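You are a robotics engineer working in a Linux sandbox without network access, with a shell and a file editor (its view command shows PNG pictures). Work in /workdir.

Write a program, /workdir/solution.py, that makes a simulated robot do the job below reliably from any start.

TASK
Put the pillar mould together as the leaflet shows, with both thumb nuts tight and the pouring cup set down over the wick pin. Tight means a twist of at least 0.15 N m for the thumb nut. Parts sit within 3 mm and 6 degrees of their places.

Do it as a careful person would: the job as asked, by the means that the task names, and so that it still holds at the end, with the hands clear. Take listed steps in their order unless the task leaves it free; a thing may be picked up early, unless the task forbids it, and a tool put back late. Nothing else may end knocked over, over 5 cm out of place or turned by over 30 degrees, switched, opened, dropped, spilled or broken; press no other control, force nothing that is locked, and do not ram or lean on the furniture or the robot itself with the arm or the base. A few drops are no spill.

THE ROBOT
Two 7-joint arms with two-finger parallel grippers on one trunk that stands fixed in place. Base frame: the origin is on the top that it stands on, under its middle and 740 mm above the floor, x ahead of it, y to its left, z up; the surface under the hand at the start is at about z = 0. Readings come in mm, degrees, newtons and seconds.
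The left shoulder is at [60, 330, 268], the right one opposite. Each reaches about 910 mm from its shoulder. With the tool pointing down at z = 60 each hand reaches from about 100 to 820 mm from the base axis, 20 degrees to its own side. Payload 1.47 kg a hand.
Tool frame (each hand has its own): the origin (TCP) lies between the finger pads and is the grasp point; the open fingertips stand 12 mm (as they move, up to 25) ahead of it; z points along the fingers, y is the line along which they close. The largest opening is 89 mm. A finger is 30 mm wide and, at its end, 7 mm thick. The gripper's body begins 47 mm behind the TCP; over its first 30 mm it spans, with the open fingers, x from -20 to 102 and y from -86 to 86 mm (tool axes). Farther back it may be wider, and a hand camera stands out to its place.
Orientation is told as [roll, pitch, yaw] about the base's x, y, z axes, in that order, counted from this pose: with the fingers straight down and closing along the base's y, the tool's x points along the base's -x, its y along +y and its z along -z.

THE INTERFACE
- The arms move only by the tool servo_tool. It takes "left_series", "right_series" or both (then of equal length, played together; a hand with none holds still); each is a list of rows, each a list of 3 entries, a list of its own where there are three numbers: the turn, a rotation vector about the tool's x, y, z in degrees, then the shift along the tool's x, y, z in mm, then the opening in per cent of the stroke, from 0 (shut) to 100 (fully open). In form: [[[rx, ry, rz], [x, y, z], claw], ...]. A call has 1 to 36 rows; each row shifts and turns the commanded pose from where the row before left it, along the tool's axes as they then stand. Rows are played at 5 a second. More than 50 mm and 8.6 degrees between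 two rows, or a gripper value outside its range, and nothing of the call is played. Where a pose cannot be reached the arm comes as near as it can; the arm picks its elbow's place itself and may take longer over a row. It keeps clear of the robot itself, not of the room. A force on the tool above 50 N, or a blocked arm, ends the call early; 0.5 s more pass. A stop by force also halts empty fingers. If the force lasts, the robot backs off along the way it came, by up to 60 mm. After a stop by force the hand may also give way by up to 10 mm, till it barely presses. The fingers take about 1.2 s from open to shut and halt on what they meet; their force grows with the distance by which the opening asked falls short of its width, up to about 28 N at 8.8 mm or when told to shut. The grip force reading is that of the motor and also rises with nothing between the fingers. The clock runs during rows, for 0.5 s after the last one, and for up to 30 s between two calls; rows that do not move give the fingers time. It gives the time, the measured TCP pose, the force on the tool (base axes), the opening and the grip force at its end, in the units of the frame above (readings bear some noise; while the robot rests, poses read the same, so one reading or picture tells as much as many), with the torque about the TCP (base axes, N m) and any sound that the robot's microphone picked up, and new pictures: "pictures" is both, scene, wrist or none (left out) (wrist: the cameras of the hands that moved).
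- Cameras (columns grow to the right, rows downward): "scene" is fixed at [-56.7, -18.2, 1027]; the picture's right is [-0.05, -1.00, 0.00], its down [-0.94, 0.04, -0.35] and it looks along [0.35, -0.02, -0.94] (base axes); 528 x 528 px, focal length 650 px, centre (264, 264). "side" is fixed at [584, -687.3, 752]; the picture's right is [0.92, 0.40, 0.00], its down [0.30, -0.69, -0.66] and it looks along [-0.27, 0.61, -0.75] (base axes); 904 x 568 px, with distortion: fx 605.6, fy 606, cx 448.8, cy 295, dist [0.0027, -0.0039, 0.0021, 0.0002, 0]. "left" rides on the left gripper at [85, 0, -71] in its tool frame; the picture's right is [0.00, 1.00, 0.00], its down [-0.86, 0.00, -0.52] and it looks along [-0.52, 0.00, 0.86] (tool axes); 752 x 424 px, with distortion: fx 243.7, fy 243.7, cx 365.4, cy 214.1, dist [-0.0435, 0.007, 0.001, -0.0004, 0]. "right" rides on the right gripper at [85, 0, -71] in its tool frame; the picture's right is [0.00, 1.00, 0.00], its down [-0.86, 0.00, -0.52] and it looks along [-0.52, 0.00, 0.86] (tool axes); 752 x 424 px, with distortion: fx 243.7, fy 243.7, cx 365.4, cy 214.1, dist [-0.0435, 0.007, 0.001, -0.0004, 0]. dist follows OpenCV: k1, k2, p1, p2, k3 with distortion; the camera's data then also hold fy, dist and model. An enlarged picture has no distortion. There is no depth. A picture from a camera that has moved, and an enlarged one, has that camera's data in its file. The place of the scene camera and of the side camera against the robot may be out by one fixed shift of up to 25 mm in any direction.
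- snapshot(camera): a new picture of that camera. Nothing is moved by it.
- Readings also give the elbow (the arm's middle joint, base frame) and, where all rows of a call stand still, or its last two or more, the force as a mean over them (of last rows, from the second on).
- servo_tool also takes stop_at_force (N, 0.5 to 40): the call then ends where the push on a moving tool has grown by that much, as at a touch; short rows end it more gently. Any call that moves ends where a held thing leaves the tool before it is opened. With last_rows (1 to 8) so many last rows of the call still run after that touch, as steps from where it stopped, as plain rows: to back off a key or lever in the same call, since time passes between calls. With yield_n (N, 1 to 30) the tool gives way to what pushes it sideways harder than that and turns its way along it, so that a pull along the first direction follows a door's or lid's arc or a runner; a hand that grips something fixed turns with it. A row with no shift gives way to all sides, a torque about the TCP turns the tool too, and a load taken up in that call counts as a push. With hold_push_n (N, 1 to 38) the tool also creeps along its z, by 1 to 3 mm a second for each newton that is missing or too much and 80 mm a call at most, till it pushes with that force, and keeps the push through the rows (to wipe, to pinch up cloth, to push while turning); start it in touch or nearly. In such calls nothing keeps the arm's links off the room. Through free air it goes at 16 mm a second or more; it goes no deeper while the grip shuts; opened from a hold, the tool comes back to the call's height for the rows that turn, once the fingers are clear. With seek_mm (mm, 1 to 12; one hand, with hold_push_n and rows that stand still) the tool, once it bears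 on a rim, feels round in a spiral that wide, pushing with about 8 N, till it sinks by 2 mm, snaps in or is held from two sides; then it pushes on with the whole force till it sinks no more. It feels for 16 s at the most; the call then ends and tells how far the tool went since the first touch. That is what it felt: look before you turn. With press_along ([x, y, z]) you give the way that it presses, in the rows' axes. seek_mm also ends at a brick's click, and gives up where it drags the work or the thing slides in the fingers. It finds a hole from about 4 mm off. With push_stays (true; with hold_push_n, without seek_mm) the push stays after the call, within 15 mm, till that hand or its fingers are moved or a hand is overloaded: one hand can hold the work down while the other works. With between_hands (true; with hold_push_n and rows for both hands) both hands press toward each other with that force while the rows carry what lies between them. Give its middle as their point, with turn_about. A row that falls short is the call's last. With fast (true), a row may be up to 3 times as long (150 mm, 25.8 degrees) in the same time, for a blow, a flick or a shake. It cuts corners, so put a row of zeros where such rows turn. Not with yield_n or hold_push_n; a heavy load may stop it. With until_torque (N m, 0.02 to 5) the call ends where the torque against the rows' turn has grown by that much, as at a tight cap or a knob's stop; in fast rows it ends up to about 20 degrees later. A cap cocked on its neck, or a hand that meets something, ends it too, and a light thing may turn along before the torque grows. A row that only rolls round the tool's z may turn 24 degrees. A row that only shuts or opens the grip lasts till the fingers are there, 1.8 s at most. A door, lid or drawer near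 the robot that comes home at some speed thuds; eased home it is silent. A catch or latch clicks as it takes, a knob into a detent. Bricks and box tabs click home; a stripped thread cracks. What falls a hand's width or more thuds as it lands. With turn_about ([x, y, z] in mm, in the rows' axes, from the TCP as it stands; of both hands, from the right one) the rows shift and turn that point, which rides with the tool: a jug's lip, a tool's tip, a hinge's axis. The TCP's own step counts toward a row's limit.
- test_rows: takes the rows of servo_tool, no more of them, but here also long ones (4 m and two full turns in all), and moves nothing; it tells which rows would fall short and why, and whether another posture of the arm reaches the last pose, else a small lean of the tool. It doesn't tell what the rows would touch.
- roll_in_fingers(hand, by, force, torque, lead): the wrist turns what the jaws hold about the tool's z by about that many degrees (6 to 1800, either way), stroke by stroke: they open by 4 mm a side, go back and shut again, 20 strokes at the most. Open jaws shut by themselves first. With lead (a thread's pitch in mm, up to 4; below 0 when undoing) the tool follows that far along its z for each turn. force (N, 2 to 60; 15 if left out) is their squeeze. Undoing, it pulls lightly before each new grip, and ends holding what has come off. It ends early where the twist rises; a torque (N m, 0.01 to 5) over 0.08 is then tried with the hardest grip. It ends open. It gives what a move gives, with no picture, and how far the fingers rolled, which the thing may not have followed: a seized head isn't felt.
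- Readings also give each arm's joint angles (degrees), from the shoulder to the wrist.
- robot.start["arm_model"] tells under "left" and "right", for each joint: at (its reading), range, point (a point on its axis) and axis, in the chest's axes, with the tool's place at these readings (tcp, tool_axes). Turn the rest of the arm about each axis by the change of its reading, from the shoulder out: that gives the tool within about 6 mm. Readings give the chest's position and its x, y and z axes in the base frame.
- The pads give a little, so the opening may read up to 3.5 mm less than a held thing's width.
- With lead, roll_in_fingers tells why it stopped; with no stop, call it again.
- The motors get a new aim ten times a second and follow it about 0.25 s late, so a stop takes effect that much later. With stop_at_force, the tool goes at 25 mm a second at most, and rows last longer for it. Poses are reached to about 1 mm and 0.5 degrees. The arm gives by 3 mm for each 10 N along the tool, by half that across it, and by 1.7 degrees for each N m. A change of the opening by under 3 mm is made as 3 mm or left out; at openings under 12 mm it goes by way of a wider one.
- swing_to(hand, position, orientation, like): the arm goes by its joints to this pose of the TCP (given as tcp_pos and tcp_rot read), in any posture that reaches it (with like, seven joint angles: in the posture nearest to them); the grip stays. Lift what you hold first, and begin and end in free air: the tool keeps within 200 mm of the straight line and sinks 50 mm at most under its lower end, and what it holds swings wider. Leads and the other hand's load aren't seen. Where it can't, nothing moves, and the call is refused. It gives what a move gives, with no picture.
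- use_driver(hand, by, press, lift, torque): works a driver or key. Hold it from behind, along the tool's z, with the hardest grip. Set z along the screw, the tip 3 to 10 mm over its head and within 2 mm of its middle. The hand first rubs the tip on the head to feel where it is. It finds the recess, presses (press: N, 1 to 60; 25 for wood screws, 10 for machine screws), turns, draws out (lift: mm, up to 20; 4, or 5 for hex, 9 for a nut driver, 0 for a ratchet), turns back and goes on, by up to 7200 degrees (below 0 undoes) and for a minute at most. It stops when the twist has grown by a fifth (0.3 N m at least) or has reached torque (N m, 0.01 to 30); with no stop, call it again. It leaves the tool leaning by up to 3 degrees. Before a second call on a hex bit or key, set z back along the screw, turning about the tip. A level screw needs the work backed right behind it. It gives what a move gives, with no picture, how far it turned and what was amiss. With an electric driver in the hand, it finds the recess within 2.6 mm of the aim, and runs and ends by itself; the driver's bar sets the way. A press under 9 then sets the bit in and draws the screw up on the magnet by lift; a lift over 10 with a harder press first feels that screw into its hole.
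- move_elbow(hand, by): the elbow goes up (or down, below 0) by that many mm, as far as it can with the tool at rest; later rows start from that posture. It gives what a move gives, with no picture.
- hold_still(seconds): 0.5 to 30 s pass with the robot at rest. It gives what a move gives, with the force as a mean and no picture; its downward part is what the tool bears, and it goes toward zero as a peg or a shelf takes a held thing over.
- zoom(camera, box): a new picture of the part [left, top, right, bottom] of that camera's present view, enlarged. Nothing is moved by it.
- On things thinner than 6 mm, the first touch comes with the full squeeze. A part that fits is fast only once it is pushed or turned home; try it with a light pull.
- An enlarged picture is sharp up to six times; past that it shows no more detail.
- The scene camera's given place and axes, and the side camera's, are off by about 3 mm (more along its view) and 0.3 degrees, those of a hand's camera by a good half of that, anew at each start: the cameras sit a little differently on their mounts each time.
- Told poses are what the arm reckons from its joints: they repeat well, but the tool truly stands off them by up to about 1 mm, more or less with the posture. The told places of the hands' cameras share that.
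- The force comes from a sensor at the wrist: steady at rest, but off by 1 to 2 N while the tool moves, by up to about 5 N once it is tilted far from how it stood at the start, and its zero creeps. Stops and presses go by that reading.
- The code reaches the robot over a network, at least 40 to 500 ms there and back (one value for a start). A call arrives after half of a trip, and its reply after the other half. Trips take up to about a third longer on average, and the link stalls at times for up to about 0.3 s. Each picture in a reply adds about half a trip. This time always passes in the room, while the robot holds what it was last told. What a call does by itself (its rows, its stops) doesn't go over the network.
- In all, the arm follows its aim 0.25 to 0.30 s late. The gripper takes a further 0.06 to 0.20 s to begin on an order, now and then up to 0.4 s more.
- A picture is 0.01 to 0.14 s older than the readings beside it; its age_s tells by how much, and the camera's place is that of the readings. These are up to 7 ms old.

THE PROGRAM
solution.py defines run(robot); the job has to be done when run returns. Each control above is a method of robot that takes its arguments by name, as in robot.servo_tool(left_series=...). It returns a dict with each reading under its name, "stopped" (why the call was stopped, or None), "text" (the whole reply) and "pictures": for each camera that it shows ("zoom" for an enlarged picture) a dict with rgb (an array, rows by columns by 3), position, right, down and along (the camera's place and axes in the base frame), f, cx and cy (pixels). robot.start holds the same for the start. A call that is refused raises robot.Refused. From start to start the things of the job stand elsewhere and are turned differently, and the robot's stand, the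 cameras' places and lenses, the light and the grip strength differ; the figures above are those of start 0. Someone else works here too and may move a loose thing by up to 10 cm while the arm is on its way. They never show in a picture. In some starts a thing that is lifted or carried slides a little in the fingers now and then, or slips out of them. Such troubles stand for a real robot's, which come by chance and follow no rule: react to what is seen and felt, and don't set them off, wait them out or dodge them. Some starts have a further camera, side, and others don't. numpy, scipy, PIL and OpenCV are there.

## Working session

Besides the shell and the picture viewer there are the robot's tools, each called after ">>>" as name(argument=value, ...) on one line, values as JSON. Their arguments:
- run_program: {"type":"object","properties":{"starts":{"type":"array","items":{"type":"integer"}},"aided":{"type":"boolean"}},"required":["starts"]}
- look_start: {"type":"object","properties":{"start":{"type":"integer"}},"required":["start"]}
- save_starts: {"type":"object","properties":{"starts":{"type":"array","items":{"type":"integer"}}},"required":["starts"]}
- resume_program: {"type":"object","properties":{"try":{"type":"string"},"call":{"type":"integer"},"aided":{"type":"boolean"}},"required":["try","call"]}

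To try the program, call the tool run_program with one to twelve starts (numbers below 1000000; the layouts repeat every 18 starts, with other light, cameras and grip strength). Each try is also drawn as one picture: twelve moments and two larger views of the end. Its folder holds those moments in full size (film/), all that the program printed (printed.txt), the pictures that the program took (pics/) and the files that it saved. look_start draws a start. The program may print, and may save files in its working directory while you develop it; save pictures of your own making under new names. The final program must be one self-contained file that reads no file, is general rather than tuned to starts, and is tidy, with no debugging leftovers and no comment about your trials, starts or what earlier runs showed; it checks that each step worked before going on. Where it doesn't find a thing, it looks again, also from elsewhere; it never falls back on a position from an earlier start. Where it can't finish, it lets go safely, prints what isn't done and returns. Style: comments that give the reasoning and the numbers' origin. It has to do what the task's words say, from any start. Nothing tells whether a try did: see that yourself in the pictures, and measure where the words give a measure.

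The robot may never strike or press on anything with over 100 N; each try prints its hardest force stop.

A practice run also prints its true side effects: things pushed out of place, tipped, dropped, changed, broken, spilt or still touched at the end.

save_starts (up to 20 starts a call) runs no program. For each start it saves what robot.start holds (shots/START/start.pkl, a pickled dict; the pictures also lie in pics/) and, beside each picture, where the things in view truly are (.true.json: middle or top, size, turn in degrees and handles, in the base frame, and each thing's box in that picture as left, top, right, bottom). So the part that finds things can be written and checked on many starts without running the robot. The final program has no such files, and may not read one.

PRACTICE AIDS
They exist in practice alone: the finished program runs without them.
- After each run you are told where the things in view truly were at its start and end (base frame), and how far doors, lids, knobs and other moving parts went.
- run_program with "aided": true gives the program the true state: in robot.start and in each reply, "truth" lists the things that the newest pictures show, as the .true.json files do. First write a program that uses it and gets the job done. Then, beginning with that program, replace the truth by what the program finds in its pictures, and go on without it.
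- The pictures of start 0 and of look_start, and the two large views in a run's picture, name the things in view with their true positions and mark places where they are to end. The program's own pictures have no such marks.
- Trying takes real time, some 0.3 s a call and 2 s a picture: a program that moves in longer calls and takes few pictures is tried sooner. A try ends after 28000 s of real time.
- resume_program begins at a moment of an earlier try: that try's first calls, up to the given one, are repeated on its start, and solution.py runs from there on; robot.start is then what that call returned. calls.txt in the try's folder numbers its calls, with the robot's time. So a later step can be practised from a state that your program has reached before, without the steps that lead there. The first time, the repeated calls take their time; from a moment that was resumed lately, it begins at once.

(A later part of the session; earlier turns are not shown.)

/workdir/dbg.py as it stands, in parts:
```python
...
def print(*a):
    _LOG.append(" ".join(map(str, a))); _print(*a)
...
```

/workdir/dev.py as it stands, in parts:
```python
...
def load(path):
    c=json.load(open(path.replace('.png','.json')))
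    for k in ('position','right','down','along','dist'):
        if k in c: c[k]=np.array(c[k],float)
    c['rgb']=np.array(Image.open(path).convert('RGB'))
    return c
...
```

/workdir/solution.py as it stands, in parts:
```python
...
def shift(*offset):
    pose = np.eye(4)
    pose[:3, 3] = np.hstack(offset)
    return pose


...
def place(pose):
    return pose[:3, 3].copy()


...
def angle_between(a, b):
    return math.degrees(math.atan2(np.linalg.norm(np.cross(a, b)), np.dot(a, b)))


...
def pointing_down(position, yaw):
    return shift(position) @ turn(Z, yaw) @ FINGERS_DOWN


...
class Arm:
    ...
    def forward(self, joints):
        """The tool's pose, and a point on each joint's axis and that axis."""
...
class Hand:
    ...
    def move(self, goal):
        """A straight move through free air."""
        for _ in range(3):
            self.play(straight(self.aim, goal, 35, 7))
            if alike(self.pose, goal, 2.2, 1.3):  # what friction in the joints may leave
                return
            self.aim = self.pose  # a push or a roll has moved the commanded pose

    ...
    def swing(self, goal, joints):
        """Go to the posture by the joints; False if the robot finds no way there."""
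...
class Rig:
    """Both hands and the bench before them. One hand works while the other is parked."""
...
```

>>> run_program(starts=[101,102,103,104,105,106,107,108,109,110,111,112])

```text
start 101: the program ran to its end; ended at 1047 s after 464 calls; force stops 0; side effects: none; picture: runs/024_start101/film.png
truly, at the start (base frame, mm): wick pin middle [363.0, 180.0, 75.0], turned -90.0 degrees; mould half middle [193.0, 333.0, 49.0], turned -169.0 degrees; mould half middle [204.0, 236.0, 49.0], turned 120.0 degrees; clamp collar middle [248.0, -190.0, 21.0], turned -90.0 degrees; top plate middle [353.0, -190.0, 21.0], turned -90.0 degrees; pouring cup middle [436.0, 338.0, 25.0], turned 70.0 degrees; thumb nut middle [405.0, -110.0, 16.0], turned 71.0 degrees; thumb nut middle [410.0, -196.0, 16.0], turned 103.0 degrees; pillar mould leaflet middle [596.0, 6.0, 133.0], turned -89.0 degrees; mould base middle [313.0, 30.0, 70.0], turned -90.0 degrees; grey work board middle [323.0, 30.0, 17.0], turned -90.0 degrees
truly, at the end (base frame, mm): wick pin middle [313.0, 31.0, 75.0], turned -120.0 degrees; mould half middle [301.0, 30.0, 67.0], turned 90.0 degrees; mould half middle [324.0, 31.0, 67.0], turned -90.0 degrees; clamp collar middle [313.0, 30.0, 71.0], turned -90.0 degrees; top plate middle [313.0, 31.0, 111.0], turned 90.0 degrees; pouring cup middle [313.0, 31.0, 124.0], turned 100.0 degrees; thumb nut middle [313.0, -26.0, 122.0], turned -39.0 degrees; thumb nut middle [313.0, 86.0, 122.0], turned 177.0 degrees
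The mould is put together, both nuts are tight and the cup is on.
cpu 32 pictures 111 calls 464

start 102: the program ran to its end; ended at 982 s after 495 calls; force stops 0; side effects: none; picture: runs/024_start102/film.png
truly, at the start (base frame, mm): wick pin middle [413.0, 230.0, 75.0], turned -90.0 degrees; mould half middle [270.0, 27.0, 49.0], turned 123.0 degrees; mould half middle [253.0, 205.0, 49.0], turned 62.0 degrees; clamp collar middle [298.0, -140.0, 21.0], turned -90.0 degrees; top plate middle [403.0, -140.0, 21.0], turned -90.0 degrees; pouring cup middle [478.0, 404.0, 25.0], turned 75.0 degrees; thumb nut middle [461.0, 31.0, 16.0], turned -3.0 degrees; thumb nut middle [331.0, -247.0, 16.0], turned 114.0 degrees; mould base middle [363.0, 80.0, 70.0], turned -90.0 degrees; grey work board middle [373.0, 80.0, 17.0], turned -90.0 degrees; pillar mould leaflet middle [640.0, 80.0, 133.0], turned -90.0 degrees
truly, at the end (base frame, mm): wick pin middle [360.0, 82.0, 75.0], turned -122.0 degrees; mould half middle [371.0, 82.0, 67.0], turned -88.0 degrees; mould half middle [348.0, 81.0, 67.0], turned 92.0 degrees; clamp collar middle [360.0, 81.0, 71.0], turned -88.0 degrees; top plate middle [360.0, 81.0, 111.0], turned -89.0 degrees; pouring cup middle [360.0, 82.0, 124.0], turned 107.0 degrees; thumb nut middle [358.0, 138.0, 122.0], turned -20.0 degrees; thumb nut middle [362.0, 26.0, 122.0], turned 169.0 degrees
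Setback while trying to fit the second thumb nut: the thumb nut is not where it was.
The mould is put together, both nuts are tight and the cup is on.
cpu 42 pictures 128 calls 495

start 103: the program ran to its end; ended at 934 s after 465 calls; force stops 0; side effects: none; picture: runs/024_start103/film.png
truly, at the start (base frame, mm): wick pin middle [413.0, 30.0, 75.0], turned -90.0 degrees; mould half middle [250.0, 44.0, 49.0], turned -134.0 degrees; mould half middle [261.0, -30.0, 49.0], turned 138.0 degrees; clamp collar middle [298.0, -340.0, 21.0], turned -90.0 degrees; top plate middle [403.0, -340.0, 21.0], turned -90.0 degrees; pouring cup middle [356.0, 197.0, 25.0], turned -131.0 degrees; thumb nut middle [514.0, -170.0, 16.0], turned -23.0 degrees; thumb nut middle [531.0, -376.0, 16.0], turned 132.0 degrees; mould base middle [363.0, -120.0, 70.0], turned -90.0 degrees; grey work board middle [373.0, -120.0, 17.0], turned -90.0 degrees; pillar mould leaflet middle [640.0, -120.0, 133.0], turned -90.0 degrees
truly, at the end (base frame, mm): wick pin middle [364.0, -120.0, 75.0], turned -120.0 degrees; mould half middle [375.0, -120.0, 67.0], turned -90.0 degrees; mould half middle [352.0, -120.0, 67.0], turned 90.0 degrees; clamp collar middle [364.0, -120.0, 71.0], turned 90.0 degrees; top plate middle [364.0, -120.0, 111.0], turned -90.0 degrees; pouring cup middle [364.0, -119.0, 124.0], turned 75.0 degrees; thumb nut middle [363.0, -176.0, 122.0], turned -45.0 degrees; thumb nut middle [364.0, -64.0, 122.0], turned 171.0 degrees
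Setback while trying to fit the pouring cup: the pouring cup has slipped out of the fingers.
The mould is put together, both nuts are tight and the cup is on.
cpu 32 pictures 119 calls 465

start 104: the program ran to its end; ended at 1098 s after 501 calls; force stops 0; side effects: none; picture: runs/024_start104/film.png
truly, at the start (base frame, mm): wick pin middle [363.0, 230.0, 75.0], turned -90.0 degrees; mould half middle [185.0, 273.0, 49.0], turned -46.0 degrees; mould half middle [167.0, 145.0, 49.0], turned -90.0 degrees; clamp collar middle [248.0, -140.0, 21.0], turned -90.0 degrees; top plate middle [353.0, -140.0, 21.0], turned -90.0 degrees; pouring cup middle [374.0, 393.0, 25.0], turned -141.0 degrees; thumb nut middle [412.0, 14.0, 16.0], turned -101.0 degrees; thumb nut middle [434.0, -247.0, 16.0], turned -142.0 degrees; mould base middle [313.0, 80.0, 70.0], turned -90.0 degrees; grey work board middle [323.0, 80.0, 17.0], turned -90.0 degrees; pillar mould leaflet middle [595.0, 104.0, 133.0], turned -89.0 degrees
truly, at the end (base frame, mm): wick pin middle [313.0, 80.0, 75.0], turned -120.0 degrees; mould half middle [324.0, 80.0, 67.0], turned -90.0 degrees; mould half middle [302.0, 80.0, 67.0], turned 90.0 degrees; clamp collar middle [313.0, 81.0, 71.0], turned -90.0 degrees; top plate middle [313.0, 80.0, 111.0], turned 90.0 degrees; pouring cup middle [313.0, 80.0, 124.0], turned -141.0 degrees; thumb nut middle [313.0, 136.0, 122.0], turned -168.0 degrees; thumb nut middle [313.0, 24.0, 122.0], turned 137.0 degrees
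The mould is put together, both nuts are tight and the cup is on.
cpu 40 pictures 112 calls 481

start 105: the program ran to its end; ended at 1201 s after 557 calls; force stops 0; side effects: none; picture: runs/024_start105/film.png
truly, at the start (base frame, mm): wick pin middle [363.0, 230.0, 75.0], turned -90.0 degrees; mould half middle [182.0, -72.0, 49.0], turned -128.0 degrees; mould half middle [149.0, 13.0, 17.0], turned -15.0 degrees; clamp collar middle [248.0, -140.0, 21.0], turned -90.0 degrees; top plate middle [353.0, -140.0, 21.0], turned -90.0 degrees; pouring cup middle [425.0, 397.0, 25.0], turned 158.0 degrees; thumb nut middle [436.0, -7.0, 16.0], turned 72.0 degrees; thumb nut middle [467.0, -246.0, 16.0], turned -60.0 degrees; pillar mould leaflet middle [590.0, 80.0, 133.0], turned -90.0 degrees; mould base middle [313.0, 80.0, 70.0], turned -90.0 degrees; grey work board middle [323.0, 80.0, 17.0], turned -90.0 degrees
truly, at the end (base frame, mm): wick pin middle [313.0, 80.0, 75.0], turned -121.0 degrees; mould half middle [324.0, 79.0, 67.0], turned -90.0 degrees; mould half middle [302.0, 79.0, 67.0], turned 90.0 degrees; clamp collar middle [313.0, 79.0, 71.0], turned -90.0 degrees; top plate middle [313.0, 80.0, 111.0], turned 89.0 degrees; pouring cup middle [313.0, 80.0, 124.0], turned 158.0 degrees; thumb nut middle [313.0, 136.0, 122.0], turned 84.0 degrees; thumb nut middle [313.0, 24.0, 122.0], turned -28.0 degrees
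Setback while trying to fit the second thumb nut: the thumb nut is not where it was.
The mould is put together, both nuts are tight and the cup is on.
cpu 53 pictures 149 calls 557

start 106: the program ran to its end; ended at 952 s after 415 calls; force stops 0; side effects: none; picture: runs/024_start106/film.png
truly, at the start (base frame, mm): wick pin middle [363.0, 130.0, 75.0], turned -90.0 degrees; mould half middle [205.0, 46.0, 49.0], turned 154.0 degrees; mould half middle [186.0, 189.0, 49.0], turned -45.0 degrees; clamp collar middle [248.0, -240.0, 21.0], turned -90.0 degrees; top plate middle [353.0, -240.0, 21.0], turned -90.0 degrees; pouring cup middle [410.0, 225.0, 25.0], turned -105.0 degrees; thumb nut middle [447.0, -15.0, 16.0], turned 105.0 degrees; thumb nut middle [471.0, -273.0, 16.0], turned 17.0 degrees; pillar mould leaflet middle [601.0, -59.0, 133.0], turned -90.0 degrees; mould base middle [313.0, -20.0, 70.0], turned -90.0 degrees; grey work board middle [323.0, -20.0, 17.0], turned -90.0 degrees
truly, at the end (base frame, mm): wick pin middle [313.0, -20.0, 75.0], turned -89.0 degrees; mould half middle [301.0, -20.0, 67.0], turned 90.0 degrees; mould half middle [324.0, -20.0, 67.0], turned -90.0 degrees; clamp collar middle [313.0, -20.0, 71.0], turned -90.0 degrees; top plate middle [313.0, -20.0, 111.0], turned 90.0 degrees; pouring cup middle [313.0, -20.0, 124.0], turned -75.0 degrees; thumb nut middle [313.0, -76.0, 122.0], turned 52.0 degrees; thumb nut middle [313.0, 36.0, 122.0], turned 92.0 degrees
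The mould is put together, both nuts are tight and the cup is on.
cpu 28 pictures 105 calls 415

start 107: the program ran to its end; ended at 980 s after 519 calls; force stops 0; side effects: none; picture: runs/024_start107/film.png
truly, at the start (base frame, mm): wick pin middle [363.0, 80.0, 75.0], turned -90.0 degrees; mould half middle [266.0, 268.0, 49.0], turned 75.0 degrees; mould half middle [172.0, -18.0, 49.0], turned 160.0 degrees; clamp collar middle [248.0, -290.0, 21.0], turned -90.0 degrees; top plate middle [353.0, -290.0, 21.0], turned -90.0 degrees; pouring cup middle [274.0, 169.0, 25.0], turned 178.0 degrees; thumb nut middle [435.0, -76.0, 16.0], turned 118.0 degrees; thumb nut middle [357.0, -392.0, 16.0], turned -23.0 degrees; pillar mould leaflet middle [594.0, -70.0, 133.0], turned -89.0 degrees; mould base middle [313.0, -70.0, 70.0], turned -90.0 degrees; grey work board middle [323.0, -70.0, 17.0], turned -90.0 degrees
truly, at the end (base frame, mm): wick pin middle [313.0, -70.0, 75.0], turned -111.0 degrees; mould half middle [302.0, -70.0, 67.0], turned 90.0 degrees; mould half middle [325.0, -70.0, 67.0], turned -90.0 degrees; clamp collar middle [313.0, -70.0, 71.0], turned -90.0 degrees; top plate middle [313.0, -70.0, 111.0], turned -90.0 degrees; pouring cup middle [313.0, -70.0, 124.0], turned 117.0 degrees; thumb nut middle [313.0, -126.0, 122.0], turned 95.0 degrees; thumb nut middle [313.0, -14.0, 122.0], turned 22.0 degrees
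Setback while trying to fit the second mould half: the left arm has no posture for a pose.
Setback while trying to fit the second mould half: the left arm has no posture for a pose.
Setback while trying to fit the top plate: the top plate has slipped out of the fingers.
Setback while trying to fit the top plate: the top plate has slipped out of the fingers.
The mould is put together, both nuts are tight and the cup is on.
cpu 39 pictures 139 calls 519

start 108: the program ran to its end; ended at 836 s after 413 calls; force stops 0; side effects: none; picture: runs/024_start108/film.png
truly, at the start (base frame, mm): wick pin middle [413.0, 80.0, 75.0], turned -90.0 degrees; mould half middle [295.0, 269.0, 49.0], turned 142.0 degrees; mould half middle [234.0, -104.0, 49.0], turned -166.0 degrees; clamp collar middle [298.0, -290.0, 21.0], turned -90.0 degrees; top plate middle [403.0, -290.0, 21.0], turned -90.0 degrees; pouring cup middle [461.0, 184.0, 25.0], turned 28.0 degrees; thumb nut middle [457.0, -33.0, 16.0], turned 145.0 degrees; thumb nut middle [491.0, -408.0, 16.0], turned 124.0 degrees; mould base middle [363.0, -70.0, 70.0], turned -90.0 degrees; grey work board middle [373.0, -70.0, 17.0], turned -90.0 degrees; pillar mould leaflet middle [646.0, -57.0, 133.0], turned -90.0 degrees
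truly, at the end (base frame, mm): wick pin middle [363.0, -70.0, 75.0], turned -90.0 degrees; mould half middle [352.0, -70.0, 67.0], turned 90.0 degrees; mould half middle [374.0, -70.0, 67.0], turned -90.0 degrees; clamp collar middle [362.0, -70.0, 71.0], turned -90.0 degrees; top plate middle [363.0, -70.0, 111.0], turned -90.0 degrees; pouring cup middle [363.0, -70.0, 124.0], turned -100.0 degrees; thumb nut middle [363.0, -14.0, 122.0], turned 65.0 degrees; thumb nut middle [363.0, -126.0, 122.0], turned 130.0 degrees
The mould is put together, both nuts are tight and the cup is on.
cpu 28 pictures 105 calls 413

start 109: the program ran to its end; ended at 908 s after 435 calls; force stops 0; side effects: none; picture: runs/024_start109/film.png
truly, at the start (base frame, mm): wick pin middle [413.0, 180.0, 75.0], turned -90.0 degrees; mould half middle [223.0, -45.0, 49.0], turned -137.0 degrees; mould half middle [224.0, 248.0, 49.0], turned 103.0 degrees; clamp collar middle [298.0, -190.0, 21.0], turned -90.0 degrees; top plate middle [403.0, -190.0, 21.0], turned -90.0 degrees; pouring cup middle [349.0, 339.0, 25.0], turned -142.0 degrees; thumb nut middle [495.0, -86.0, 16.0], turned -179.0 degrees; thumb nut middle [540.0, -253.0, 12.0], turned 96.0 degrees; mould base middle [363.0, 30.0, 70.0], turned -90.0 degrees; grey work board middle [373.0, 30.0, 17.0], turned -90.0 degrees; pillar mould leaflet middle [649.0, 34.0, 133.0], turned -90.0 degrees
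truly, at the end (base frame, mm): wick pin middle [363.0, 30.0, 75.0], turned -90.0 degrees; mould half middle [375.0, 29.0, 67.0], turned -90.0 degrees; mould half middle [352.0, 30.0, 67.0], turned 90.0 degrees; clamp collar middle [364.0, 29.0, 71.0], turned -90.0 degrees; top plate middle [364.0, 30.0, 111.0], turned 90.0 degrees; pouring cup middle [363.0, 30.0, 124.0], turned -52.0 degrees; thumb nut middle [363.0, -26.0, 122.0], turned -174.0 degrees; thumb nut middle [364.0, 86.0, 122.0], turned 13.0 degrees
The mould is put together, both nuts are tight and the cup is on.
cpu 30 pictures 107 calls 435

start 110: the program ran to its end; ended at 1012 s after 572 calls; force stops 0; side effects: none; picture: runs/024_start110/film.png
truly, at the start (base frame, mm): wick pin middle [363.0, 230.0, 75.0], turned -90.0 degrees; mould half middle [252.0, 414.0, 49.0], turned -14.0 degrees; mould half middle [207.0, 122.0, 49.0], turned -76.0 degrees; clamp collar middle [248.0, -140.0, 21.0], turned -90.0 degrees; top plate middle [353.0, -140.0, 21.0], turned -90.0 degrees; pouring cup middle [384.0, 308.0, 25.0], turned -46.0 degrees; thumb nut middle [422.0, 8.0, 16.0], turned 140.0 degrees; thumb nut middle [355.0, -238.0, 16.0], turned -66.0 degrees; pillar mould leaflet middle [590.0, 80.0, 133.0], turned -90.0 degrees; mould base middle [313.0, 80.0, 70.0], turned -90.0 degrees; grey work board middle [323.0, 80.0, 17.0], turned -90.0 degrees
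truly, at the end (base frame, mm): wick pin middle [313.0, 77.0, 75.0], turned -120.0 degrees; mould half middle [323.0, 77.0, 67.0], turned -90.0 degrees; mould half middle [301.0, 78.0, 67.0], turned 90.0 degrees; clamp collar middle [313.0, 77.0, 71.0], turned -90.0 degrees; top plate middle [313.0, 78.0, 111.0], turned -90.0 degrees; pouring cup middle [313.0, 78.0, 124.0], turned -164.0 degrees; thumb nut middle [313.0, 133.0, 122.0], turned -128.0 degrees; thumb nut middle [313.0, 21.0, 122.0], turned -60.0 degrees
The mould is put together, both nuts are tight and the cup is on.
cpu 46 pictures 140 calls 572

start 111: the program ran to its end; ended at 859 s after 434 calls; force stops 0; side effects: none; picture: runs/024_start111/film.png
truly, at the start (base frame, mm): wick pin middle [413.0, 230.0, 75.0], turned -90.0 degrees; mould half middle [259.0, 242.0, 49.0], turned 48.0 degrees; mould half middle [250.0, 321.0, 49.0], turned -33.0 degrees; clamp collar middle [298.0, -140.0, 21.0], turned -90.0 degrees; top plate middle [403.0, -140.0, 21.0], turned -90.0 degrees; pouring cup middle [330.0, 325.0, 25.0], turned -125.0 degrees; thumb nut middle [499.0, -26.0, 16.0], turned 152.0 degrees; thumb nut middle [531.0, -190.0, 16.0], turned -22.0 degrees; mould base middle [363.0, 80.0, 70.0], turned -90.0 degrees; grey work board middle [373.0, 80.0, 17.0], turned -90.0 degrees; pillar mould leaflet middle [644.0, 102.0, 133.0], turned -91.0 degrees
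truly, at the end (base frame, mm): wick pin middle [363.0, 80.0, 75.0], turned -90.0 degrees; mould half middle [374.0, 80.0, 67.0], turned -90.0 degrees; mould half middle [352.0, 80.0, 67.0], turned 90.0 degrees; clamp collar middle [363.0, 80.0, 71.0], turned -90.0 degrees; top plate middle [364.0, 80.0, 111.0], turned -90.0 degrees; pouring cup middle [363.0, 79.0, 124.0], turned 144.0 degrees; thumb nut middle [363.0, 136.0, 122.0], turned 158.0 degrees; thumb nut middle [363.0, 24.0, 122.0], turned 15.0 degrees
The mould is put together, both nuts are tight and the cup is on.
cpu 30 pictures 107 calls 434

start 112: the program ran to its end; ended at 1118 s after 546 calls; force stops 0; side effects: none; picture: runs/024_start112/film.png
truly, at the start (base frame, mm): wick pin middle [413.0, 230.0, 75.0], turned -90.0 degrees; mould half middle [239.0, -8.0, 49.0], turned 100.0 degrees; mould half middle [158.0, 262.0, 11.0], turned 56.0 degrees; clamp collar middle [298.0, -140.0, 21.0], turned -90.0 degrees; top plate middle [403.0, -140.0, 21.0], turned -90.0 degrees; pouring cup middle [401.0, 361.0, 25.0], turned 139.0 degrees; thumb nut middle [452.0, 187.0, 16.0], turned 151.0 degrees; thumb nut middle [460.0, -192.0, 16.0], turned -135.0 degrees; mould base middle [363.0, 80.0, 70.0], turned -90.0 degrees; grey work board middle [373.0, 80.0, 17.0], turned -90.0 degrees; pillar mould leaflet middle [646.0, 83.0, 133.0], turned -92.0 degrees
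truly, at the end (base frame, mm): wick pin middle [363.0, 80.0, 75.0], turned -120.0 degrees; mould half middle [374.0, 80.0, 67.0], turned -90.0 degrees; mould half middle [351.0, 80.0, 67.0], turned 90.0 degrees; clamp collar middle [362.0, 79.0, 71.0], turned -90.0 degrees; top plate middle [363.0, 80.0, 111.0], turned 90.0 degrees; pouring cup middle [363.0, 80.0, 124.0], turned 79.0 degrees; thumb nut middle [362.0, 136.0, 122.0], turned 103.0 degrees; thumb nut middle [363.0, 24.0, 122.0], turned 172.0 degrees
Setback while trying to fit the second mould half: the right arm finds no way to a pose.
The mould is put together, both nuts are tight and the cup is on.
cpu 38 pictures 127 calls 519
```

```bash
cd /workdir; for s in 102 110; do echo == $s; grep -E "sight_base|roll<|NOTED|Setback" runs/024_start$s/log.txt | awk '/sight_base/{print $1,$2,$5,$7,$11} /roll</{print $1,$3,$4,$5,$7, $8}' | awk '{k=$2; if (k ~ /tighten|roll/ || NR%6==0) print}' | cut -c1-120; done
```

```text
== 102
fit33 sight_base<inspect (362.74,80.62,69.50) -89.71 0.96
fit49 sight_base<inspect (362.92,79.95,69.50) -90.05 0.96
fit63 sight_base<inspect (362.41,80.39,69.50) -89.66 0.93
fit152 sight_base<inspect (362.29,80.28,69.50) -89.83 0.93
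fit154 sight_base<tighten (362.30,80.39,69.50) -89.84 0.96
#330 roll<tighten L (362.4,24.1,146.7) F(0.2,0.5,0.0) Tz0.01
fit155 sight_base<tighten (362.33,80.34,69.50) -89.89 0.82
#335 roll<tighten L (362.1,24.0,143.9) F(0.1,0.3,0.0) Tz0.01
fit156 sight_base<tighten (362.37,80.35,69.50) -89.92 0.80
#340 roll<tighten L (362.6,24.2,144.4) F(0.1,0.3,-0.2) Tz0.01
fit190 sight_base<tighten (362.84,80.32,69.50) -90.12 0.97
#416 roll<tighten L (359.7,137.2,145.5) F(0.1,0.1,0.0) Tz0.01
fit191 sight_base<tighten (361.22,81.56,69.50) -88.77 0.92
#421 roll<tighten L (358.9,137.0,141.8) F(0.1,0.3,-0.1) Tz0.0
fit192 sight_base<tighten (360.04,82.29,69.50) -88.06 0.96
#426 roll<tighten L (357.6,137.9,144.2) F(0.1,0.1,0.0) Tz0.01
fit195 sight_base<tighten (359.77,82.15,69.50) -88.04 0.95
#438 roll<tighten L (362.3,26.0,144.7) F(0.0,0.1,-0.1) Tz0.01
fit226 sight_base<sight (360.07,82.56,69.50) -88.10 0.91
== 110
fit30 sight_base<inspect (312.90,80.32,69.50) -89.99 0.95
fit50 sight_base<sight (313.39,80.18,69.50) -89.81 0.94
fit67 sight_base<sight (312.83,80.03,69.50) -89.85 0.88
fit72 sight_base<tighten (313.00,77.54,69.50) -90.02 0.91
#315 roll<tighten R (312.7,21.6,146.0) F(0.1,0.3,-0.3) Tz-0.01
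fit73 sight_base<tighten (312.78,77.13,69.50) -90.03 0.86
#320 roll<tighten R (312.4,20.8,142.8) F(-0.4,0.1,-0.3) Tz-0.02
fit74 sight_base<tighten (312.58,77.29,69.50) -90.07 0.95
#325 roll<tighten R (312.1,21.6,143.1) F(-0.4,0.1,-0.3) Tz-0.01
fit121 sight_base<sight (312.84,77.31,69.50) -90.12 0.83
fit126 sight_base<tighten (312.71,77.31,69.50) -90.00 0.94
#420 roll<tighten R (312.9,133.5,146.0) F(0.2,0.2,-0.1) Tz-0.01
fit127 sight_base<tighten (312.83,77.24,69.50) -89.95 0.93
#425 roll<tighten R (312.3,133.3,144.1) F(0.3,0.4,-0.3) Tz0.0
fit128 sight_base<tighten (312.76,77.28,69.50) -89.95 0.84
#430 roll<tighten R (312.4,133.6,143.7) F(0.1,0.4,-0.2) Tz-0.01
fit131 sight_base<tighten (312.78,77.58,69.50) -89.91 0.94
#442 roll<tighten R (312.8,21.5,143.8) F(0.2,0.2,-0.2) Tz-0.01
fit132 sight_base<inspect (312.78,77.60,69.51) -89.91 0.97
fit166 sight_base<sight (312.98,77.35,69.50) -89.90 0.95
fit178 sight_base<sight (313.10,77.23,69.50) -89.86 0.95
```

```bash
cd /workdir; grep -nE -B6 -A2 "Setback" runs/024_start107/log.txt | grep -vE "fit[0-9]+ (review|find_base)|NOTED" | cut -c1-190 | head -50; grep -nE "REFUSED|Setback" runs/024_start1{10,12}/log.txt | cut -c1-200
```

```text
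104-#124 t163 feel<release L (330.1,-69.7,138.5) (0.1,0.0,-179.8) F(0.1,-0.1,-0.4) Tz0.0 w60.5 stop=8
105-#125 t164 move<rise L (330.0,-69.9,192.0) (0.1,0.0,-179.9) F(0.5,0.0,-0.5) Tz0.0 w60.5
106-   fit32 sight_base<inspect mould base (313.26,-69.96,69.50) yaw -90.00 tilt 0.03 share 0.98 moved (0.0,0.1,-0.0) (0.0,-0.0,-0.0)
107-   fit33 inspect<fit_part mould half (324.69,-70.14,66.95) yaw -89.85 tilt 0.06 share 0.97 moved (0.2,-0.2,-0.1) (0.0,0.0,0.1)
108-#129 t169 swing<swing_clear_of_things L (265.7,268.3,194.5) (-0.1,0.1,100.0) F(0.4,-0.1,-0.3) Tz0.01 w60.5 q[17, -55, -1, 164, 0, 71, -63]
110:Setback while trying to fit the second mould half: the left arm has no posture for a pose.
111-#132 t175 swing<swing_clear_of_things L (266.1,267.9,194.9) (0.0,-0.1,-80.1) F(0.0,-0.4,-0.1) Tz0.0 w60.5 q[17, -55, 0, 164, 0, 71, 117]
113:Setback while trying to fit the second mould half: the left arm has no posture for a pose.
114-   STAGING mould half (265.85,268.21,49.98) yaw 75.29 tilt 0.03 -> right w50 c0.0 mould half (213.26,65.42,49.00) yaw -135.00 tilt 0.00 cpu 1
115-#135 t181 swing<swing_clear_of_things L (440.2,400.4,400.4) (-0.1,-0.1,-180.0) F(0.2,0.4,-0.3) Tz0.01 w60.5 q[-9, -16, -1, 105, 0, 91, -10]
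--
209-#241 t334 feel<pick R (353.2,-289.7,61.6) (0.0,-0.2,89.8) F(0.3,0.4,0.2) Tz0.0 w56.2 stop=4
210-#242 t335 feel<pick R (353.1,-289.6,41.7) (0.0,-0.2,89.8) F(0.3,0.4,0.3) Tz0.0 w56.2 stop=4
211-#243 t337 set_opening<pick R (353.1,-289.6,41.8) (0.0,-0.2,89.8) F(0.0,0.3,0.6) Tz0.0 w46.0
212-#244 t339 feel<pick R (353.2,-290.0,71.0) (0.0,-0.2,89.8) F(0.6,0.5,-0.3) Tz0.0 w46.0 stop=15
213-#245 t341 move<rise R (353.0,-289.9,193.8) (0.0,0.0,89.9) F(0.4,0.4,0.4) Tz-0.01 w18.7 STOP  the held thing left the tool; the commanded pose is now the ['heard: thud']
214-#246 t342 set_opening<read R (353.2,-290.0,194.1) (0.1,0.0,89.9) F(0.3,0.2,0.3) Tz0.0 w56.6
215:Setback while trying to fit the top plate: the top plate has slipped out of the fingers.
216-#248 t347 swing<swing_clear_of_things R (400.7,-219.7,330.3) (0.1,0.0,-179.9) F(0.1,0.7,0.2) Tz0.0 w56.6 q[18, -24, 0, 123, 0, 80, 18]
217-#249 t348 set_opening<look_out R (400.5,-219.6,330.0) (0.1,0.0,-179.9) F(0.4,0.2,0.2) Tz0.0 w88.9
--
243-#277 t378 move<pick R (354.7,-290.3,62.4) (0.0,0.0,88.4) F(0.3,0.3,0.3) Tz0.01 w56.2
244-#278 t379 feel<pick R (354.7,-290.0,61.4) (0.0,0.0,88.4) F(0.4,0.5,0.2) Tz0.0 w56.2 stop=4
245-#279 t380 feel<pick R (354.9,-290.5,41.1) (0.0,0.0,88.4) F(0.2,0.4,0.1) Tz0.0 w56.2 stop=4
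246-#280 t382 set_opening<pick R (354.8,-290.4,41.1) (0.0,0.0,88.4) F(0.5,0.4,0.2) Tz-0.01 w46.0
247-#281 t384 feel<pick R (355.4,-291.0,71.0) (-0.1,0.0,88.4) F(0.3,0.6,0.4) Tz0.0 w39.8 stop=15
248-#282 t385 set_opening<read R (355.4,-291.0,70.9) (-0.1,0.0,88.4) F(0.3,0.6,0.3) Tz0.0 w55.8
249:Setback while trying to fit the top plate: the top plate has slipped out of the fingers.
250-#283 t387 move<rise R (354.9,-290.7,192.5) (-0.1,0.0,88.4) F(0.2,0.5,0.1) Tz-0.01 w55.8
251-#284 t389 swing<swing_clear_of_things R (399.9,-220.2,330.6) (-0.1,-0.2,-179.8) F(0.3,0.5,-0.1) Tz0.0 w55.8 q[18, -24, 0, 123, 0, 81, 18]
runs/024_start112/log.txt:105:   REFUSED swing_to swing<swing_clear_of_things (148,202,195) (0,0,100) (81,15,0,104,-0,61,161) it found no way there; nothing moved
runs/024_start112/log.txt:107:   REFUSED swing_to swing<swing_clear_of_things (148,202,195) (0,0,100) (81,15,0,104,-0,61,161) it found no way there; nothing moved
runs/024_start112/log.txt:109:   REFUSED swing_to swing<swing_clear_of_things (148,202,195) (0,0,100) (81,15,0,104,-0,61,161) it found no way there; nothing moved
runs/024_start112/log.txt:111:   REFUSED swing_to swing<swing_clear_of_things (148,202,195) (0,0,100) (81,15,0,104,-0,61,161) it found no way there; nothing moved
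runs/024_start112/log.txt:112:   REFUSED swing_to swing<swing_clear_of_things (148,202,195) (0,0,180) (81,15,0,104,-0,61,81) it found no way there; nothing moved
runs/024_start112/log.txt:114:   REFUSED swing_to swing<swing_clear_of_things (148,202,195) (0,0,180) (81,15,0,104,-0,61,81) it found no way there; nothing moved
runs/024_start112/log.txt:116:   REFUSED swing_to swing<swing_clear_of_things (148,202,195) (0,0,180) (81,15,0,104,-0,61,81) it found no way there; nothing moved
runs/024_start112/log.txt:118:   REFUSED swing_to swing<swing_clear_of_things (148,202,195) (0,0,180) (81,15,0,104,-0,61,81) it found no way there; nothing moved
runs/024_start112/log.txt:119:   REFUSED swing_to swing<swing_clear_of_things (148,202,195) (0,0,120) (81,15,0,104,-0,61,141) it found no way there; nothing moved
runs/024_start112/log.txt:121:   REFUSED swing_to swing<swing_clear_of_things (148,202,195) (0,0,120) (81,15,0,104,-0,61,141) it found no way there; nothing moved
runs/024_start112/log.txt:123:   REFUSED swing_to swing<swing_clear_of_things (148,202,195) (0,0,120) (81,15,0,104,-0,61,141) it found no way there; nothing moved
runs/024_start112/log.txt:125:   REFUSED swing_to swing<swing_clear_of_things (148,202,195) (0,0,120) (81,15,0,104,-0,61,141) it found no way there; nothing moved
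runs/024_start112/log.txt:126:   REFUSED swing_to swing<swing_clear_of_things (148,202,195) (0,0,160) (81,15,0,104,-0,61,101) it found no way there; nothing moved
runs/024_start112/log.txt:128:   REFUSED swing_to swing<swing_clear_of_things (148,202,195) (0,0,160) (81,15,0,104,-0,61,101) it found no way there; nothing moved
runs/024_start112/log.txt:130:   REFUSED swing_to swing<swing_clear_of_things (148,202,195) (0,0,160) (81,15,0,104,-0,61,101) it found no way there; nothing moved
runs/024_start112/log.txt:132:   REFUSED swing_to swing<swing_clear_of_things (148,202,195) (0,0,160) (81,15,0,104,-0,61,101) it found no way there; nothing moved
runs/024_start112/log.txt:133:   REFUSED swing_to swing<swing_clear_of_things (148,202,195) (0,0,140) (81,15,0,104,-0,61,121) it found no way there; nothing moved
runs/024_start112/log.txt:135:   REFUSED swing_to swing<swing_clear_of_things (148,202,195) (0,0,140) (81,15,0,104,-0,61,121) it found no way there; nothing moved
runs/024_start112/log.txt:137:   REFUSED swing_to swing<swing_clear_of_things (148,202,195) (0,0,140) (81,15,0,104,-0,61,121) it found no way there; nothing moved
runs/024_start112/log.txt:139:   REFUSED swing_to swing<swing_clear_of_things (148,202,195) (0,0,140) (81,15,0,104,-0,61,121) it found no way there; nothing moved
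runs/024_start112/log.txt:140:   REFUSED swing_to swing<swing_clear_of_things (148,202,195) (0,0,0) (81,15,0,104,-0,61,-99) it found no way there; nothing moved
runs/024_start112/log.txt:142:   REFUSED swing_to swing<swing_clear_of_things (148,202,195) (0,0,0) (81,15,0,104,-0,61,-99) it found no way there; nothing moved
runs/024_start112/log.txt:144:   REFUSED swing_to swing<swing_clear_of_things (148,202,195) (0,0,0) (81,15,0,104,-0,61,-99) it found no way there; nothing moved
runs/024_start112/log.txt:146:   REFUSED swing_to swing<swing_clear_of_things (148,202,195) (0,0,0) (81,15,0,104,-0,61,-99) it found no way there; nothing moved
runs/024_start112/log.txt:180:   REFUSED swing_to swing<swing (493,-97,289) (-29,30,-174) (25,-18,-1,139,41,29,-21) it found no way there; nothing moved
runs/024_start112/log.txt:181:   REFUSED swing_to swing<swing (501,-111,293) (-28,31,-175) (16,-18,6,138,44,30,-24) it found no way there; nothing moved
runs/024_start112/log.txt:182:   REFUSED swing_to swing<swing (483,-83,292) (-30,28,-173) (34,-18,-8,138,38,30,-18) it found no way there; nothing moved
runs/024_start112/log.txt:183:Setback while trying to fit the second mould half: the right arm finds no way to a pose.
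```

```bash
cd /workdir; awk '/fit67 /{f=1} /fit72 /{exit} f' runs/024_start110/log.txt | cut -c1-190; echo; sed -n '162,200p' runs/024_start112/log.txt | grep -v "  fit" | cut -c1-190; grep -c . runs/024_start110/log.txt; grep -E "STAGING|SEARCH|NOTED.*exam" runs/024_start110/log.txt | cut -c1-200
```

```text
   fit67 sight_base<sight mould base (312.83,80.03,69.50) yaw -89.85 tilt 0.04 share 0.88 moved (-0.1,-0.2,-0.0) (-0.0,-0.0,0.0)
#291 t396 move<lower R (313.7,24.0,195.2) (0.2,-0.5,-29.7) F(0.1,0.4,-0.4) Tz0.0 w25.5
#292 t398 feel<lower R (313.9,23.3,163.5) (0.1,-0.5,-29.7) F(0.0,0.3,-0.4) Tz0.0 w25.5 stop=4
   fit68 sight_load<sight thumb nut (313.17,23.98,145.98) yaw 30.29 tilt 0.33 share 0.96 moved (-0.0,-0.0,0.1) (0.1,0.4,-0.0)
   fit69 sight_base<sight mould base (313.22,80.30,69.50) yaw -89.87 tilt 0.04 share 0.82 moved (0.4,0.3,-0.0) (-0.0,-0.0,-0.0)
#296 t400 feel<home_in R (314.3,23.4,162.5) (0.3,-1.0,-29.8) F(0.0,0.4,-0.4) Tz-0.01 w25.5 stop=10
#297 t401 feel<home_in R (314.2,24.4,160.4) (0.3,-1.0,-29.7) F(0.0,0.5,-0.3) Tz-0.01 w25.5 stop=10
#298 t402 feel<home_in R (313.9,23.7,158.1) (0.3,-1.0,-30.2) F(-0.1,0.4,-0.7) Tz-0.01 w25.5 stop=10
#299 t403 feel<home_in R (314.0,24.1,156.2) (0.3,-1.0,-29.7) F(0.0,0.4,-0.5) Tz-0.01 w25.5 stop=10
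#300 t404 feel<insert R (312.8,22.5,151.5) (-0.1,-1.0,-29.8) F(-3.1,-4.8,-2.1) Tz0.0 w25.5 stop=10 TOUCH
#301 t407 set_opening<release R (313.3,22.4,152.9) (-0.1,-1.0,-29.8) F(0.0,0.4,-0.1) Tz-0.02 w35.7
#302 t408 feel<release R (313.0,23.6,184.6) (0.0,-1.0,-29.8) F(0.1,0.5,-0.2) Tz-0.01 w35.7 stop=8
#303 t409 move<rise R (313.3,23.5,196.3) (0.3,-0.8,-29.8) F(0.2,0.3,-0.1) Tz0.0 w35.7
#304 t410 move<rise R (311.9,23.7,192.2) (-0.2,-1.0,-29.8) F(0.1,0.4,0.0) Tz-0.01 w35.7
   fit70 sight_base<inspect mould base (312.88,77.65,69.50) yaw -90.04 tilt 0.04 share 0.87 moved (-0.3,-2.7,0.0) (-0.0,-0.0,-0.2)
   fit71 inspect<fit_part thumb nut (312.21,21.78,128.57) yaw 29.96 tilt 0.37 share 0.94 moved (-0.6,0.1,0.1) (-0.3,-0.2,-0.0)
#308 t413 move<swing_over R (313.3,21.6,192.3) (-0.2,-0.2,-30.0) F(0.2,0.2,0.1) Tz-0.01 w35.7
#309 test_rows every row is in reach
#310 t414 set_opening<tighten R (313.2,21.6,192.1) (-0.2,-0.2,-30.0) F(0.1,0.3,0.0) Tz-0.01 w38.4

#155 t260 feel<set_down R (508.7,-265.4,36.9) (-0.1,-14.8,-180.0) F(0.0,0.2,0.2) Tz-0.02 w51.6 stop=3 TOUCH
#156 t261 set_opening<release R (508.8,-265.4,36.9) (-0.1,-14.8,-180.0) F(0.5,0.1,-0.2) Tz0.0 w66.0
#157 t263 feel<release R (516.1,-265.3,65.8) (-0.1,-14.8,-180.0) F(0.4,0.2,-0.6) Tz0.01 w66.0 stop=8
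#158 t265 move<rise R (515.4,-265.1,195.8) (-0.1,-14.7,-180.0) F(0.4,0.2,-0.6) Tz0.01 w65.7
   STAGING mould half (483.69,-264.90,20.00) yaw 90.00 tilt 90.00 -> right w56 c4.3 mould half (483.69,-264.90,49.00) yaw 45.00 tilt 0.00 cpu 1
#159 t270 swing<swing_clear_of_things R (483.5,-265.1,195.2) (-0.1,0.2,-20.0) F(0.1,0.0,0.2) Tz0.0 w66.0 q[6, -6, 3, 129, 0, 57, -152]
#162 t274 swing<swing_clear_of_things R (490.2,-265.1,196.5) (0.1,45.1,-179.8) F(-1.7,0.5,1.9) Tz-0.03 w65.7 q[26, -12, 3, 154, 81, -20, -59]
#163 test_rows every row is in reach
#164 t276 set_opening<pick R (490.5,-265.6,196.2) (0.3,45.1,-179.7) F(-1.8,-0.1,1.8) Tz0.01 w65.7
#165 t282 feel<pick R (476.9,-265.1,72.0) (0.7,45.1,-179.5) F(-1.7,0.1,1.8) Tz-0.01 w65.7 stop=4
#168 t284 move<pick R (476.7,-265.0,72.0) (0.7,45.0,-179.5) F(-1.6,0.1,1.8) Tz-0.01 w65.7
#169 t286 feel<pick R (477.1,-264.4,50.6) (0.7,45.0,-179.5) F(-1.5,0.0,1.8) Tz0.0 w65.7 stop=4
#170 t288 feel<pick R (491.3,-264.6,36.7) (0.7,45.0,-179.5) F(-1.7,0.0,1.8) Tz-0.01 w65.7 stop=4
#171 t290 set_opening<pick R (490.8,-264.8,37.4) (0.6,44.9,-179.5) F(-2.8,0.0,3.8) Tz-0.04 w51.6
#172 t292 feel<pick R (490.3,-264.9,65.8) (0.6,44.9,-179.5) F(-1.8,-0.1,0.9) Tz0.02 w51.6 stop=15
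#173 t293 move<rise R (490.2,-264.5,197.1) (0.7,45.3,-179.3) F(-1.9,-0.2,1.3) Tz0.04 w51.6
   REFUSED swing_to swing<swing (493,-97,289) (-29,30,-174) (25,-18,-1,139,41,29,-21) it found no way there; nothing moved
   REFUSED swing_to swing<swing (501,-111,293) (-28,31,-175) (16,-18,6,138,44,30,-24) it found no way there; nothing moved
   REFUSED swing_to swing<swing (483,-83,292) (-30,28,-173) (34,-18,-8,138,38,30,-18) it found no way there; nothing moved
Setback while trying to fit the second mould half: the right arm finds no way to a pose.
#174 t296 move<swing_over R (490.6,-264.9,196.8) (0.8,45.2,-179.4) F(-1.7,-0.1,1.0) Tz0.01 w51.6
#175 test_rows every row is in reach
#176 t304 feel<set_down R (490.8,-266.7,37.2) (0.7,45.3,-179.4) F(-1.8,-0.1,2.7) Tz-0.01 w51.6 stop=3 TOUCH
#177 t305 set_opening<release R (491.0,-266.7,37.3) (0.8,44.8,-179.4) F(-1.8,0.0,1.9) Tz0.0 w66.0
#178 t307 feel<release R (469.3,-266.1,58.6) (0.8,44.7,-179.4) F(-1.7,-0.1,1.6) Tz0.0 w66.0 stop=8
#179 t309 move<rise R (470.6,-265.8,196.1) (0.7,44.8,-179.4) F(-1.6,0.0,1.3) Tz-0.02 w66.0
#180 t312 swing<swing_clear_of_things R (399.7,-219.6,329.7) (-0.1,0.3,-179.8) F(0.2,-0.1,0.0) Tz-0.01 w66.0 q[17, -24, 1, 124, 0, 80, 17]
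#181 t313 set_opening<look_out R (399.8,-219.5,329.6) (0.0,0.2,-179.8) F(0.1,-0.1,0.0) Tz-0.01 w88.8
#182 t316 swing<swing_clear_of_things L (400.9,220.8,330.2) (0.1,0.1,-179.8) F(0.2,0.0,-0.2) Tz0.01 w60.3 q[17, -24, 0, 123, 0, 80, 18]
#183 t317 set_opening<look_out L (400.8,220.8,330.1) (0.1,0.1,-179.8) F(0.3,-0.1,0.0) Tz0.01 w88.8
   NOTED recognise<survey clamp collar (297.51,-140.18,21.36) yaw -89.87 tilt 0.46 truth []
565
   STAGING mould half (252.95,413.17,49.67) yaw -13.69 tilt 0.08 -> left w22 c0.1 mould half (432.36,425.35,49.00) yaw 90.00 tilt 0.00 cpu 3
   STAGING thumb nut (423.51,11.26,23.52) yaw 39.32 tilt 140.85 -> right w25.4 c0.3 thumb nut (413.31,-264.67,23.06) yaw -34.96 tilt 90.00 cpu 2
   STAGING thumb nut (424.43,8.13,14.17) yaw 47.09 tilt 161.03 -> right w25.4 c3.1 thumb nut (413.31,-264.67,16.00) yaw 83.63 tilt 180.00 cpu 4
   STAGING thumb nut (419.88,5.19,14.56) yaw 45.86 tilt 179.98 -> right w25.4 c2.0 thumb nut (432.94,5.35,16.00) yaw 30.00 tilt 180.00 cpu 2
   fit85 SEARCH thumb nut at (420,5,40) r69 3 views 8 guesses cpu 0.9 truth []
   fit99 SEARCH thumb nut at (423,7,17) r44 3 views 8 guesses cpu 0.9 truth []
   NOTED examine<doubt thumb nut (422.35,7.83,15.31) yaw -171.18 tilt 0.06 truth []
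```

```bash
cd /workdir; ls runs/024_start102 runs/024_start102/film | head -40; python3 -c "
from PIL import Image
im=Image.open('runs/024_start102/film.png'); print(im.size)"; python3 - <<'E'
import json,glob
d=json.load(open(sorted(glob.glob('/workdir/shots/12/pics/*scene*.true.json')+glob.glob('/workdir/shots/12/*scene*.true.json'))[0]))
print(json.dumps(d)[:1200])
E
```

```text
runs/024_start102:
calls.txt
film
film.png
fits.pkl
log.txt
pics
printed.txt
solution.py

runs/024_start102/film:
00_0s.png
01_37s.png
02_60s.png
03_95s.png
04_126s.png
05_178s.png
06_220s.png
07_306s.png
08_382s.png
09_649s.png
10_848s.png
11_982s.png
(1280, 1000)
{"time_s": 0.0, "things": [{"name": "wick pin", "centre": [413.0, 230.0, 75.0], "size": [4.0, 4.0, 125.0], "yaw": -90.0, "tilt": 0, "foot_top_z": [12.0, 137.0], "box": [349, 297, 361, 314]}, {"name": "mould half", "centre": [270.0, 27.0, 49.0], "size": [56.0, 22.0, 80.0], "yaw": 123.0, "tilt": 0, "foot_top_z": [9.0, 89.0], "box": [192, 290, 218, 323]}, {"name": "mould half", "centre": [253.0, 205.0, 49.0], "size": [56.0, 22.0, 80.0], "yaw": 62.0, "tilt": 0, "foot_top_z": [9.0, 89.0], "box": [266, 230, 300, 261]}, {"name": "clamp collar", "centre": [298.0, -140.0, 21.0], "size": [136.0, 56.0, 8.0], "yaw": -90.0, "tilt": 0, "foot_top_z": [17.0, 25.0], "box": [93, 375, 125, 423]}, {"name": "top plate", "centre": [403.0, -140.0, 21.0], "size": [136.0, 46.0, 8.0], "yaw": -90.0, "tilt": 0, "foot_top_z": [17.0, 25.0], "box": [124, 406, 207, 476]}, {"name": "pouring cup", "centre": [478.0, 404.0, 25.0], "size": [46.0, 46.0, 31.0], "yaw": 75.0, "tilt": 0, "foot_top_z": [9.0, 40.0], "box": [438, 271, 467, 299]}, {"name": "thumb nut", "centre": [461.0, 31.0, 16.0], "size": [26.0, 26.0, 14.0], "yaw": -3.0, "tilt": 0, "foot_top_z": [9.0, 23.0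], "box": [264, 398, 280, 414]}, {"name": "thumb nut"
```

```bash
cd /workdir; python3 -c "
from PIL import Image
im=Image.open('runs/024_start102/film.png'); im.crop((0,520,1280,1000)).save('v/a.png')"
```

```text
(no output)
```

View /workdir/v/a.png

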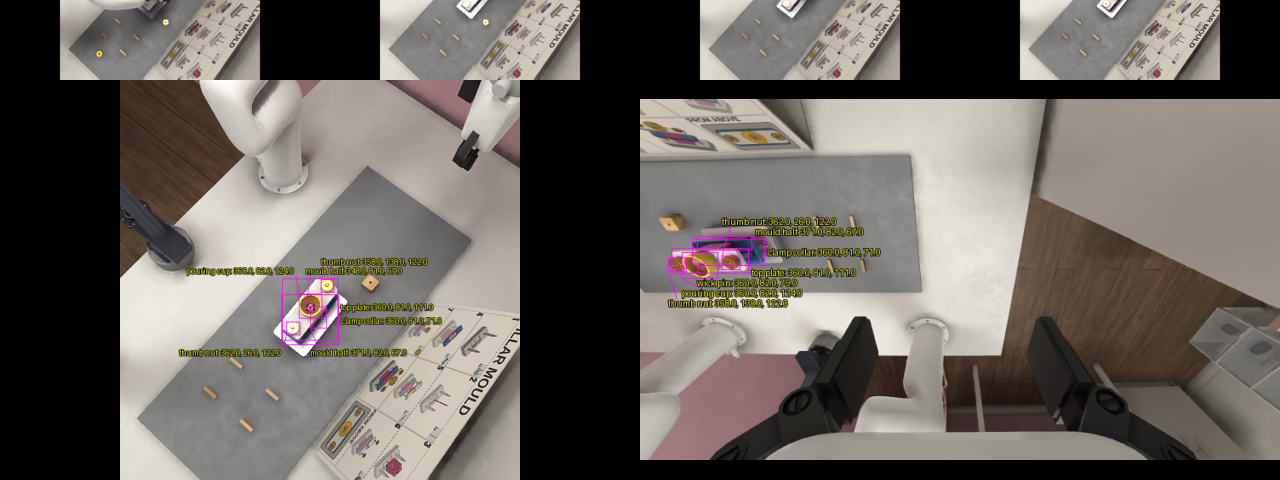

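```bash
cd /workdir; cat build.sh; cat > xp2.py <<'E'

def run(robot):
    rig = Rig(robot); h = rig.hands[0]
    np.set_printoptions(precision=0, suppress=True, linewidth=200)
    print("at", place(h.pose), h.joints, h.width)
    h.claw = 0
    def sw(q, tag):
        q = np.array(q, float); T = h.arm.forward(q)[0]; q0 = h.joints.copy()
        ok = h.swing(T, q)
        print(tag, "ok" if ok else "REFUSED", q0, "->", q, "got", h.joints, place(T), "lean", round(angle_between(T[:3, 2], -Z)), h.width)
        return ok
    h.move(shift(0, 0, 80) @ h.aim); print(h.joints)
    sw(h.joints + (0, 0, 0, 0, 0, 12, 0), "small")
    sw(h.joints + (0, 0, 0, 0, 0, 16, 0), "cross")
    if h.joints[5] < 0:
        h.move(pointing_down(place(h.pose), 180)); print("rows", h.joints)
    N = (10, -24, 0, 123, 0, 80, 18)
    sw(N, "normal")
    for q in [(10, -24, 0, 135, 60, 30, 18), (10, -24, 0, 140, 100, 20, 18), (10, -24, 0, 140, 130, 20, 18), (10, -30, 0, 150, 160, 15, 18), (10, -30, 0, 150, -160, 15, 18),
              (10, -30, 0, 145, 0, 10, 18), (10, -30, 0, 145, 0, -10, 18), (10, -30, 0, 145, 60, -10, 18)]:
        if sw(q, "go"):
            if not sw(N, "back"):
                break
E
cat src/*.py xp2.py > solution.py; tail -3 runs/024_start112/calls.txt; grep -n "^173\|^ *173\|#173" runs/024_start112/calls.txt | head -3
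```

```text
#!/bin/bash
cd /workdir
python3 - "$@" <<'PY'
import glob,sys
text="\n\n\n".join(open(f).read().strip("\n") for f in sorted(glob.glob("src/*.py")))+"\n"
for extra in sys.argv[1:]: text+=open(extra+".py").read()
open("solution.py","w").write(text); compile(text,"solution.py","exec"); print(len(text.splitlines()),"lines")
PY
517 1113.0 s hold_still
518 1113.3 s zoom
519 1117.7 s swing_to
173:173 293.3 s servo_tool
```

>>> resume_program(try="024_start112", call=173)

```text
start 112: the program crashed; ended at 287 s after 0 calls; force stops 0; side effects: pillar half2 is still touched; picture: runs/025_start112/film.png
truly, at the start (base frame, mm): wick pin middle [413.0, 230.0, 75.0], turned -90.0 degrees; mould half middle [239.0, -8.0, 49.0], turned 100.0 degrees; mould half middle [158.0, 262.0, 11.0], turned 56.0 degrees; clamp collar middle [298.0, -140.0, 21.0], turned -90.0 degrees; top plate middle [403.0, -140.0, 21.0], turned -90.0 degrees; pouring cup middle [401.0, 361.0, 25.0], turned 139.0 degrees; thumb nut middle [452.0, 187.0, 16.0], turned 151.0 degrees; thumb nut middle [460.0, -192.0, 16.0], turned -135.0 degrees; mould base middle [363.0, 80.0, 70.0], turned -90.0 degrees; grey work board middle [373.0, 80.0, 17.0], turned -90.0 degrees; pillar mould leaflet middle [646.0, 83.0, 133.0], turned -92.0 degrees
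truly, at the end (base frame, mm): wick pin middle [363.0, 80.0, 75.0], turned -120.0 degrees; mould half middle [374.0, 80.0, 67.0], turned -90.0 degrees; mould half middle [488.0, -265.0, 180.0], turned 90.0 degrees; clamp collar middle [298.0, -140.0, 21.0], turned -90.0 degrees; top plate middle [403.0, -140.0, 21.0], turned -90.0 degrees; pouring cup middle [401.0, 361.0, 25.0], turned 139.0 degrees; thumb nut middle [452.0, 187.0, 16.0], turned 151.0 degrees; thumb nut middle [460.0, -192.0, 16.0], turned -135.0 degrees; pillar mould leaflet middle [646.0, 83.0, 133.0], turned -92.0 degrees; mould base middle [363.0, 80.0, 70.0], turned -90.0 degrees; grey work board middle [373.0, 80.0, 17.0], turned -90.0 degrees
Traceback (most recent call last):
  File "solution.py", line 2389, in run
    rig = Rig(robot); h = rig.hands[0]
  File "solution.py", line 1582, in __init__
    self.hands = [Hand(robot, "right"), Hand(robot, "left")]
                  ~~~~^^^^^^^^^^^^^^^^
  File "solution.py", line 1027, in __init__
    self.lens = View(start["pictures"][name], self.camera)
                     ~~~~~~~~~~~~~~~~~^^^^^^
KeyError: 'right'
```

```bash
cd /workdir; sed -i 's/^    rig = Rig(robot); h = rig.hands\[0\]/    robot.start["pictures"] = {n: robot.snapshot(camera=n)["pictures"][n] for n in ("left", "right")}\n    rig = Rig(robot); h = rig.hands[0]/' xp2.py; cat src/*.py xp2.py > solution.py
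```

```text
(no output)
```

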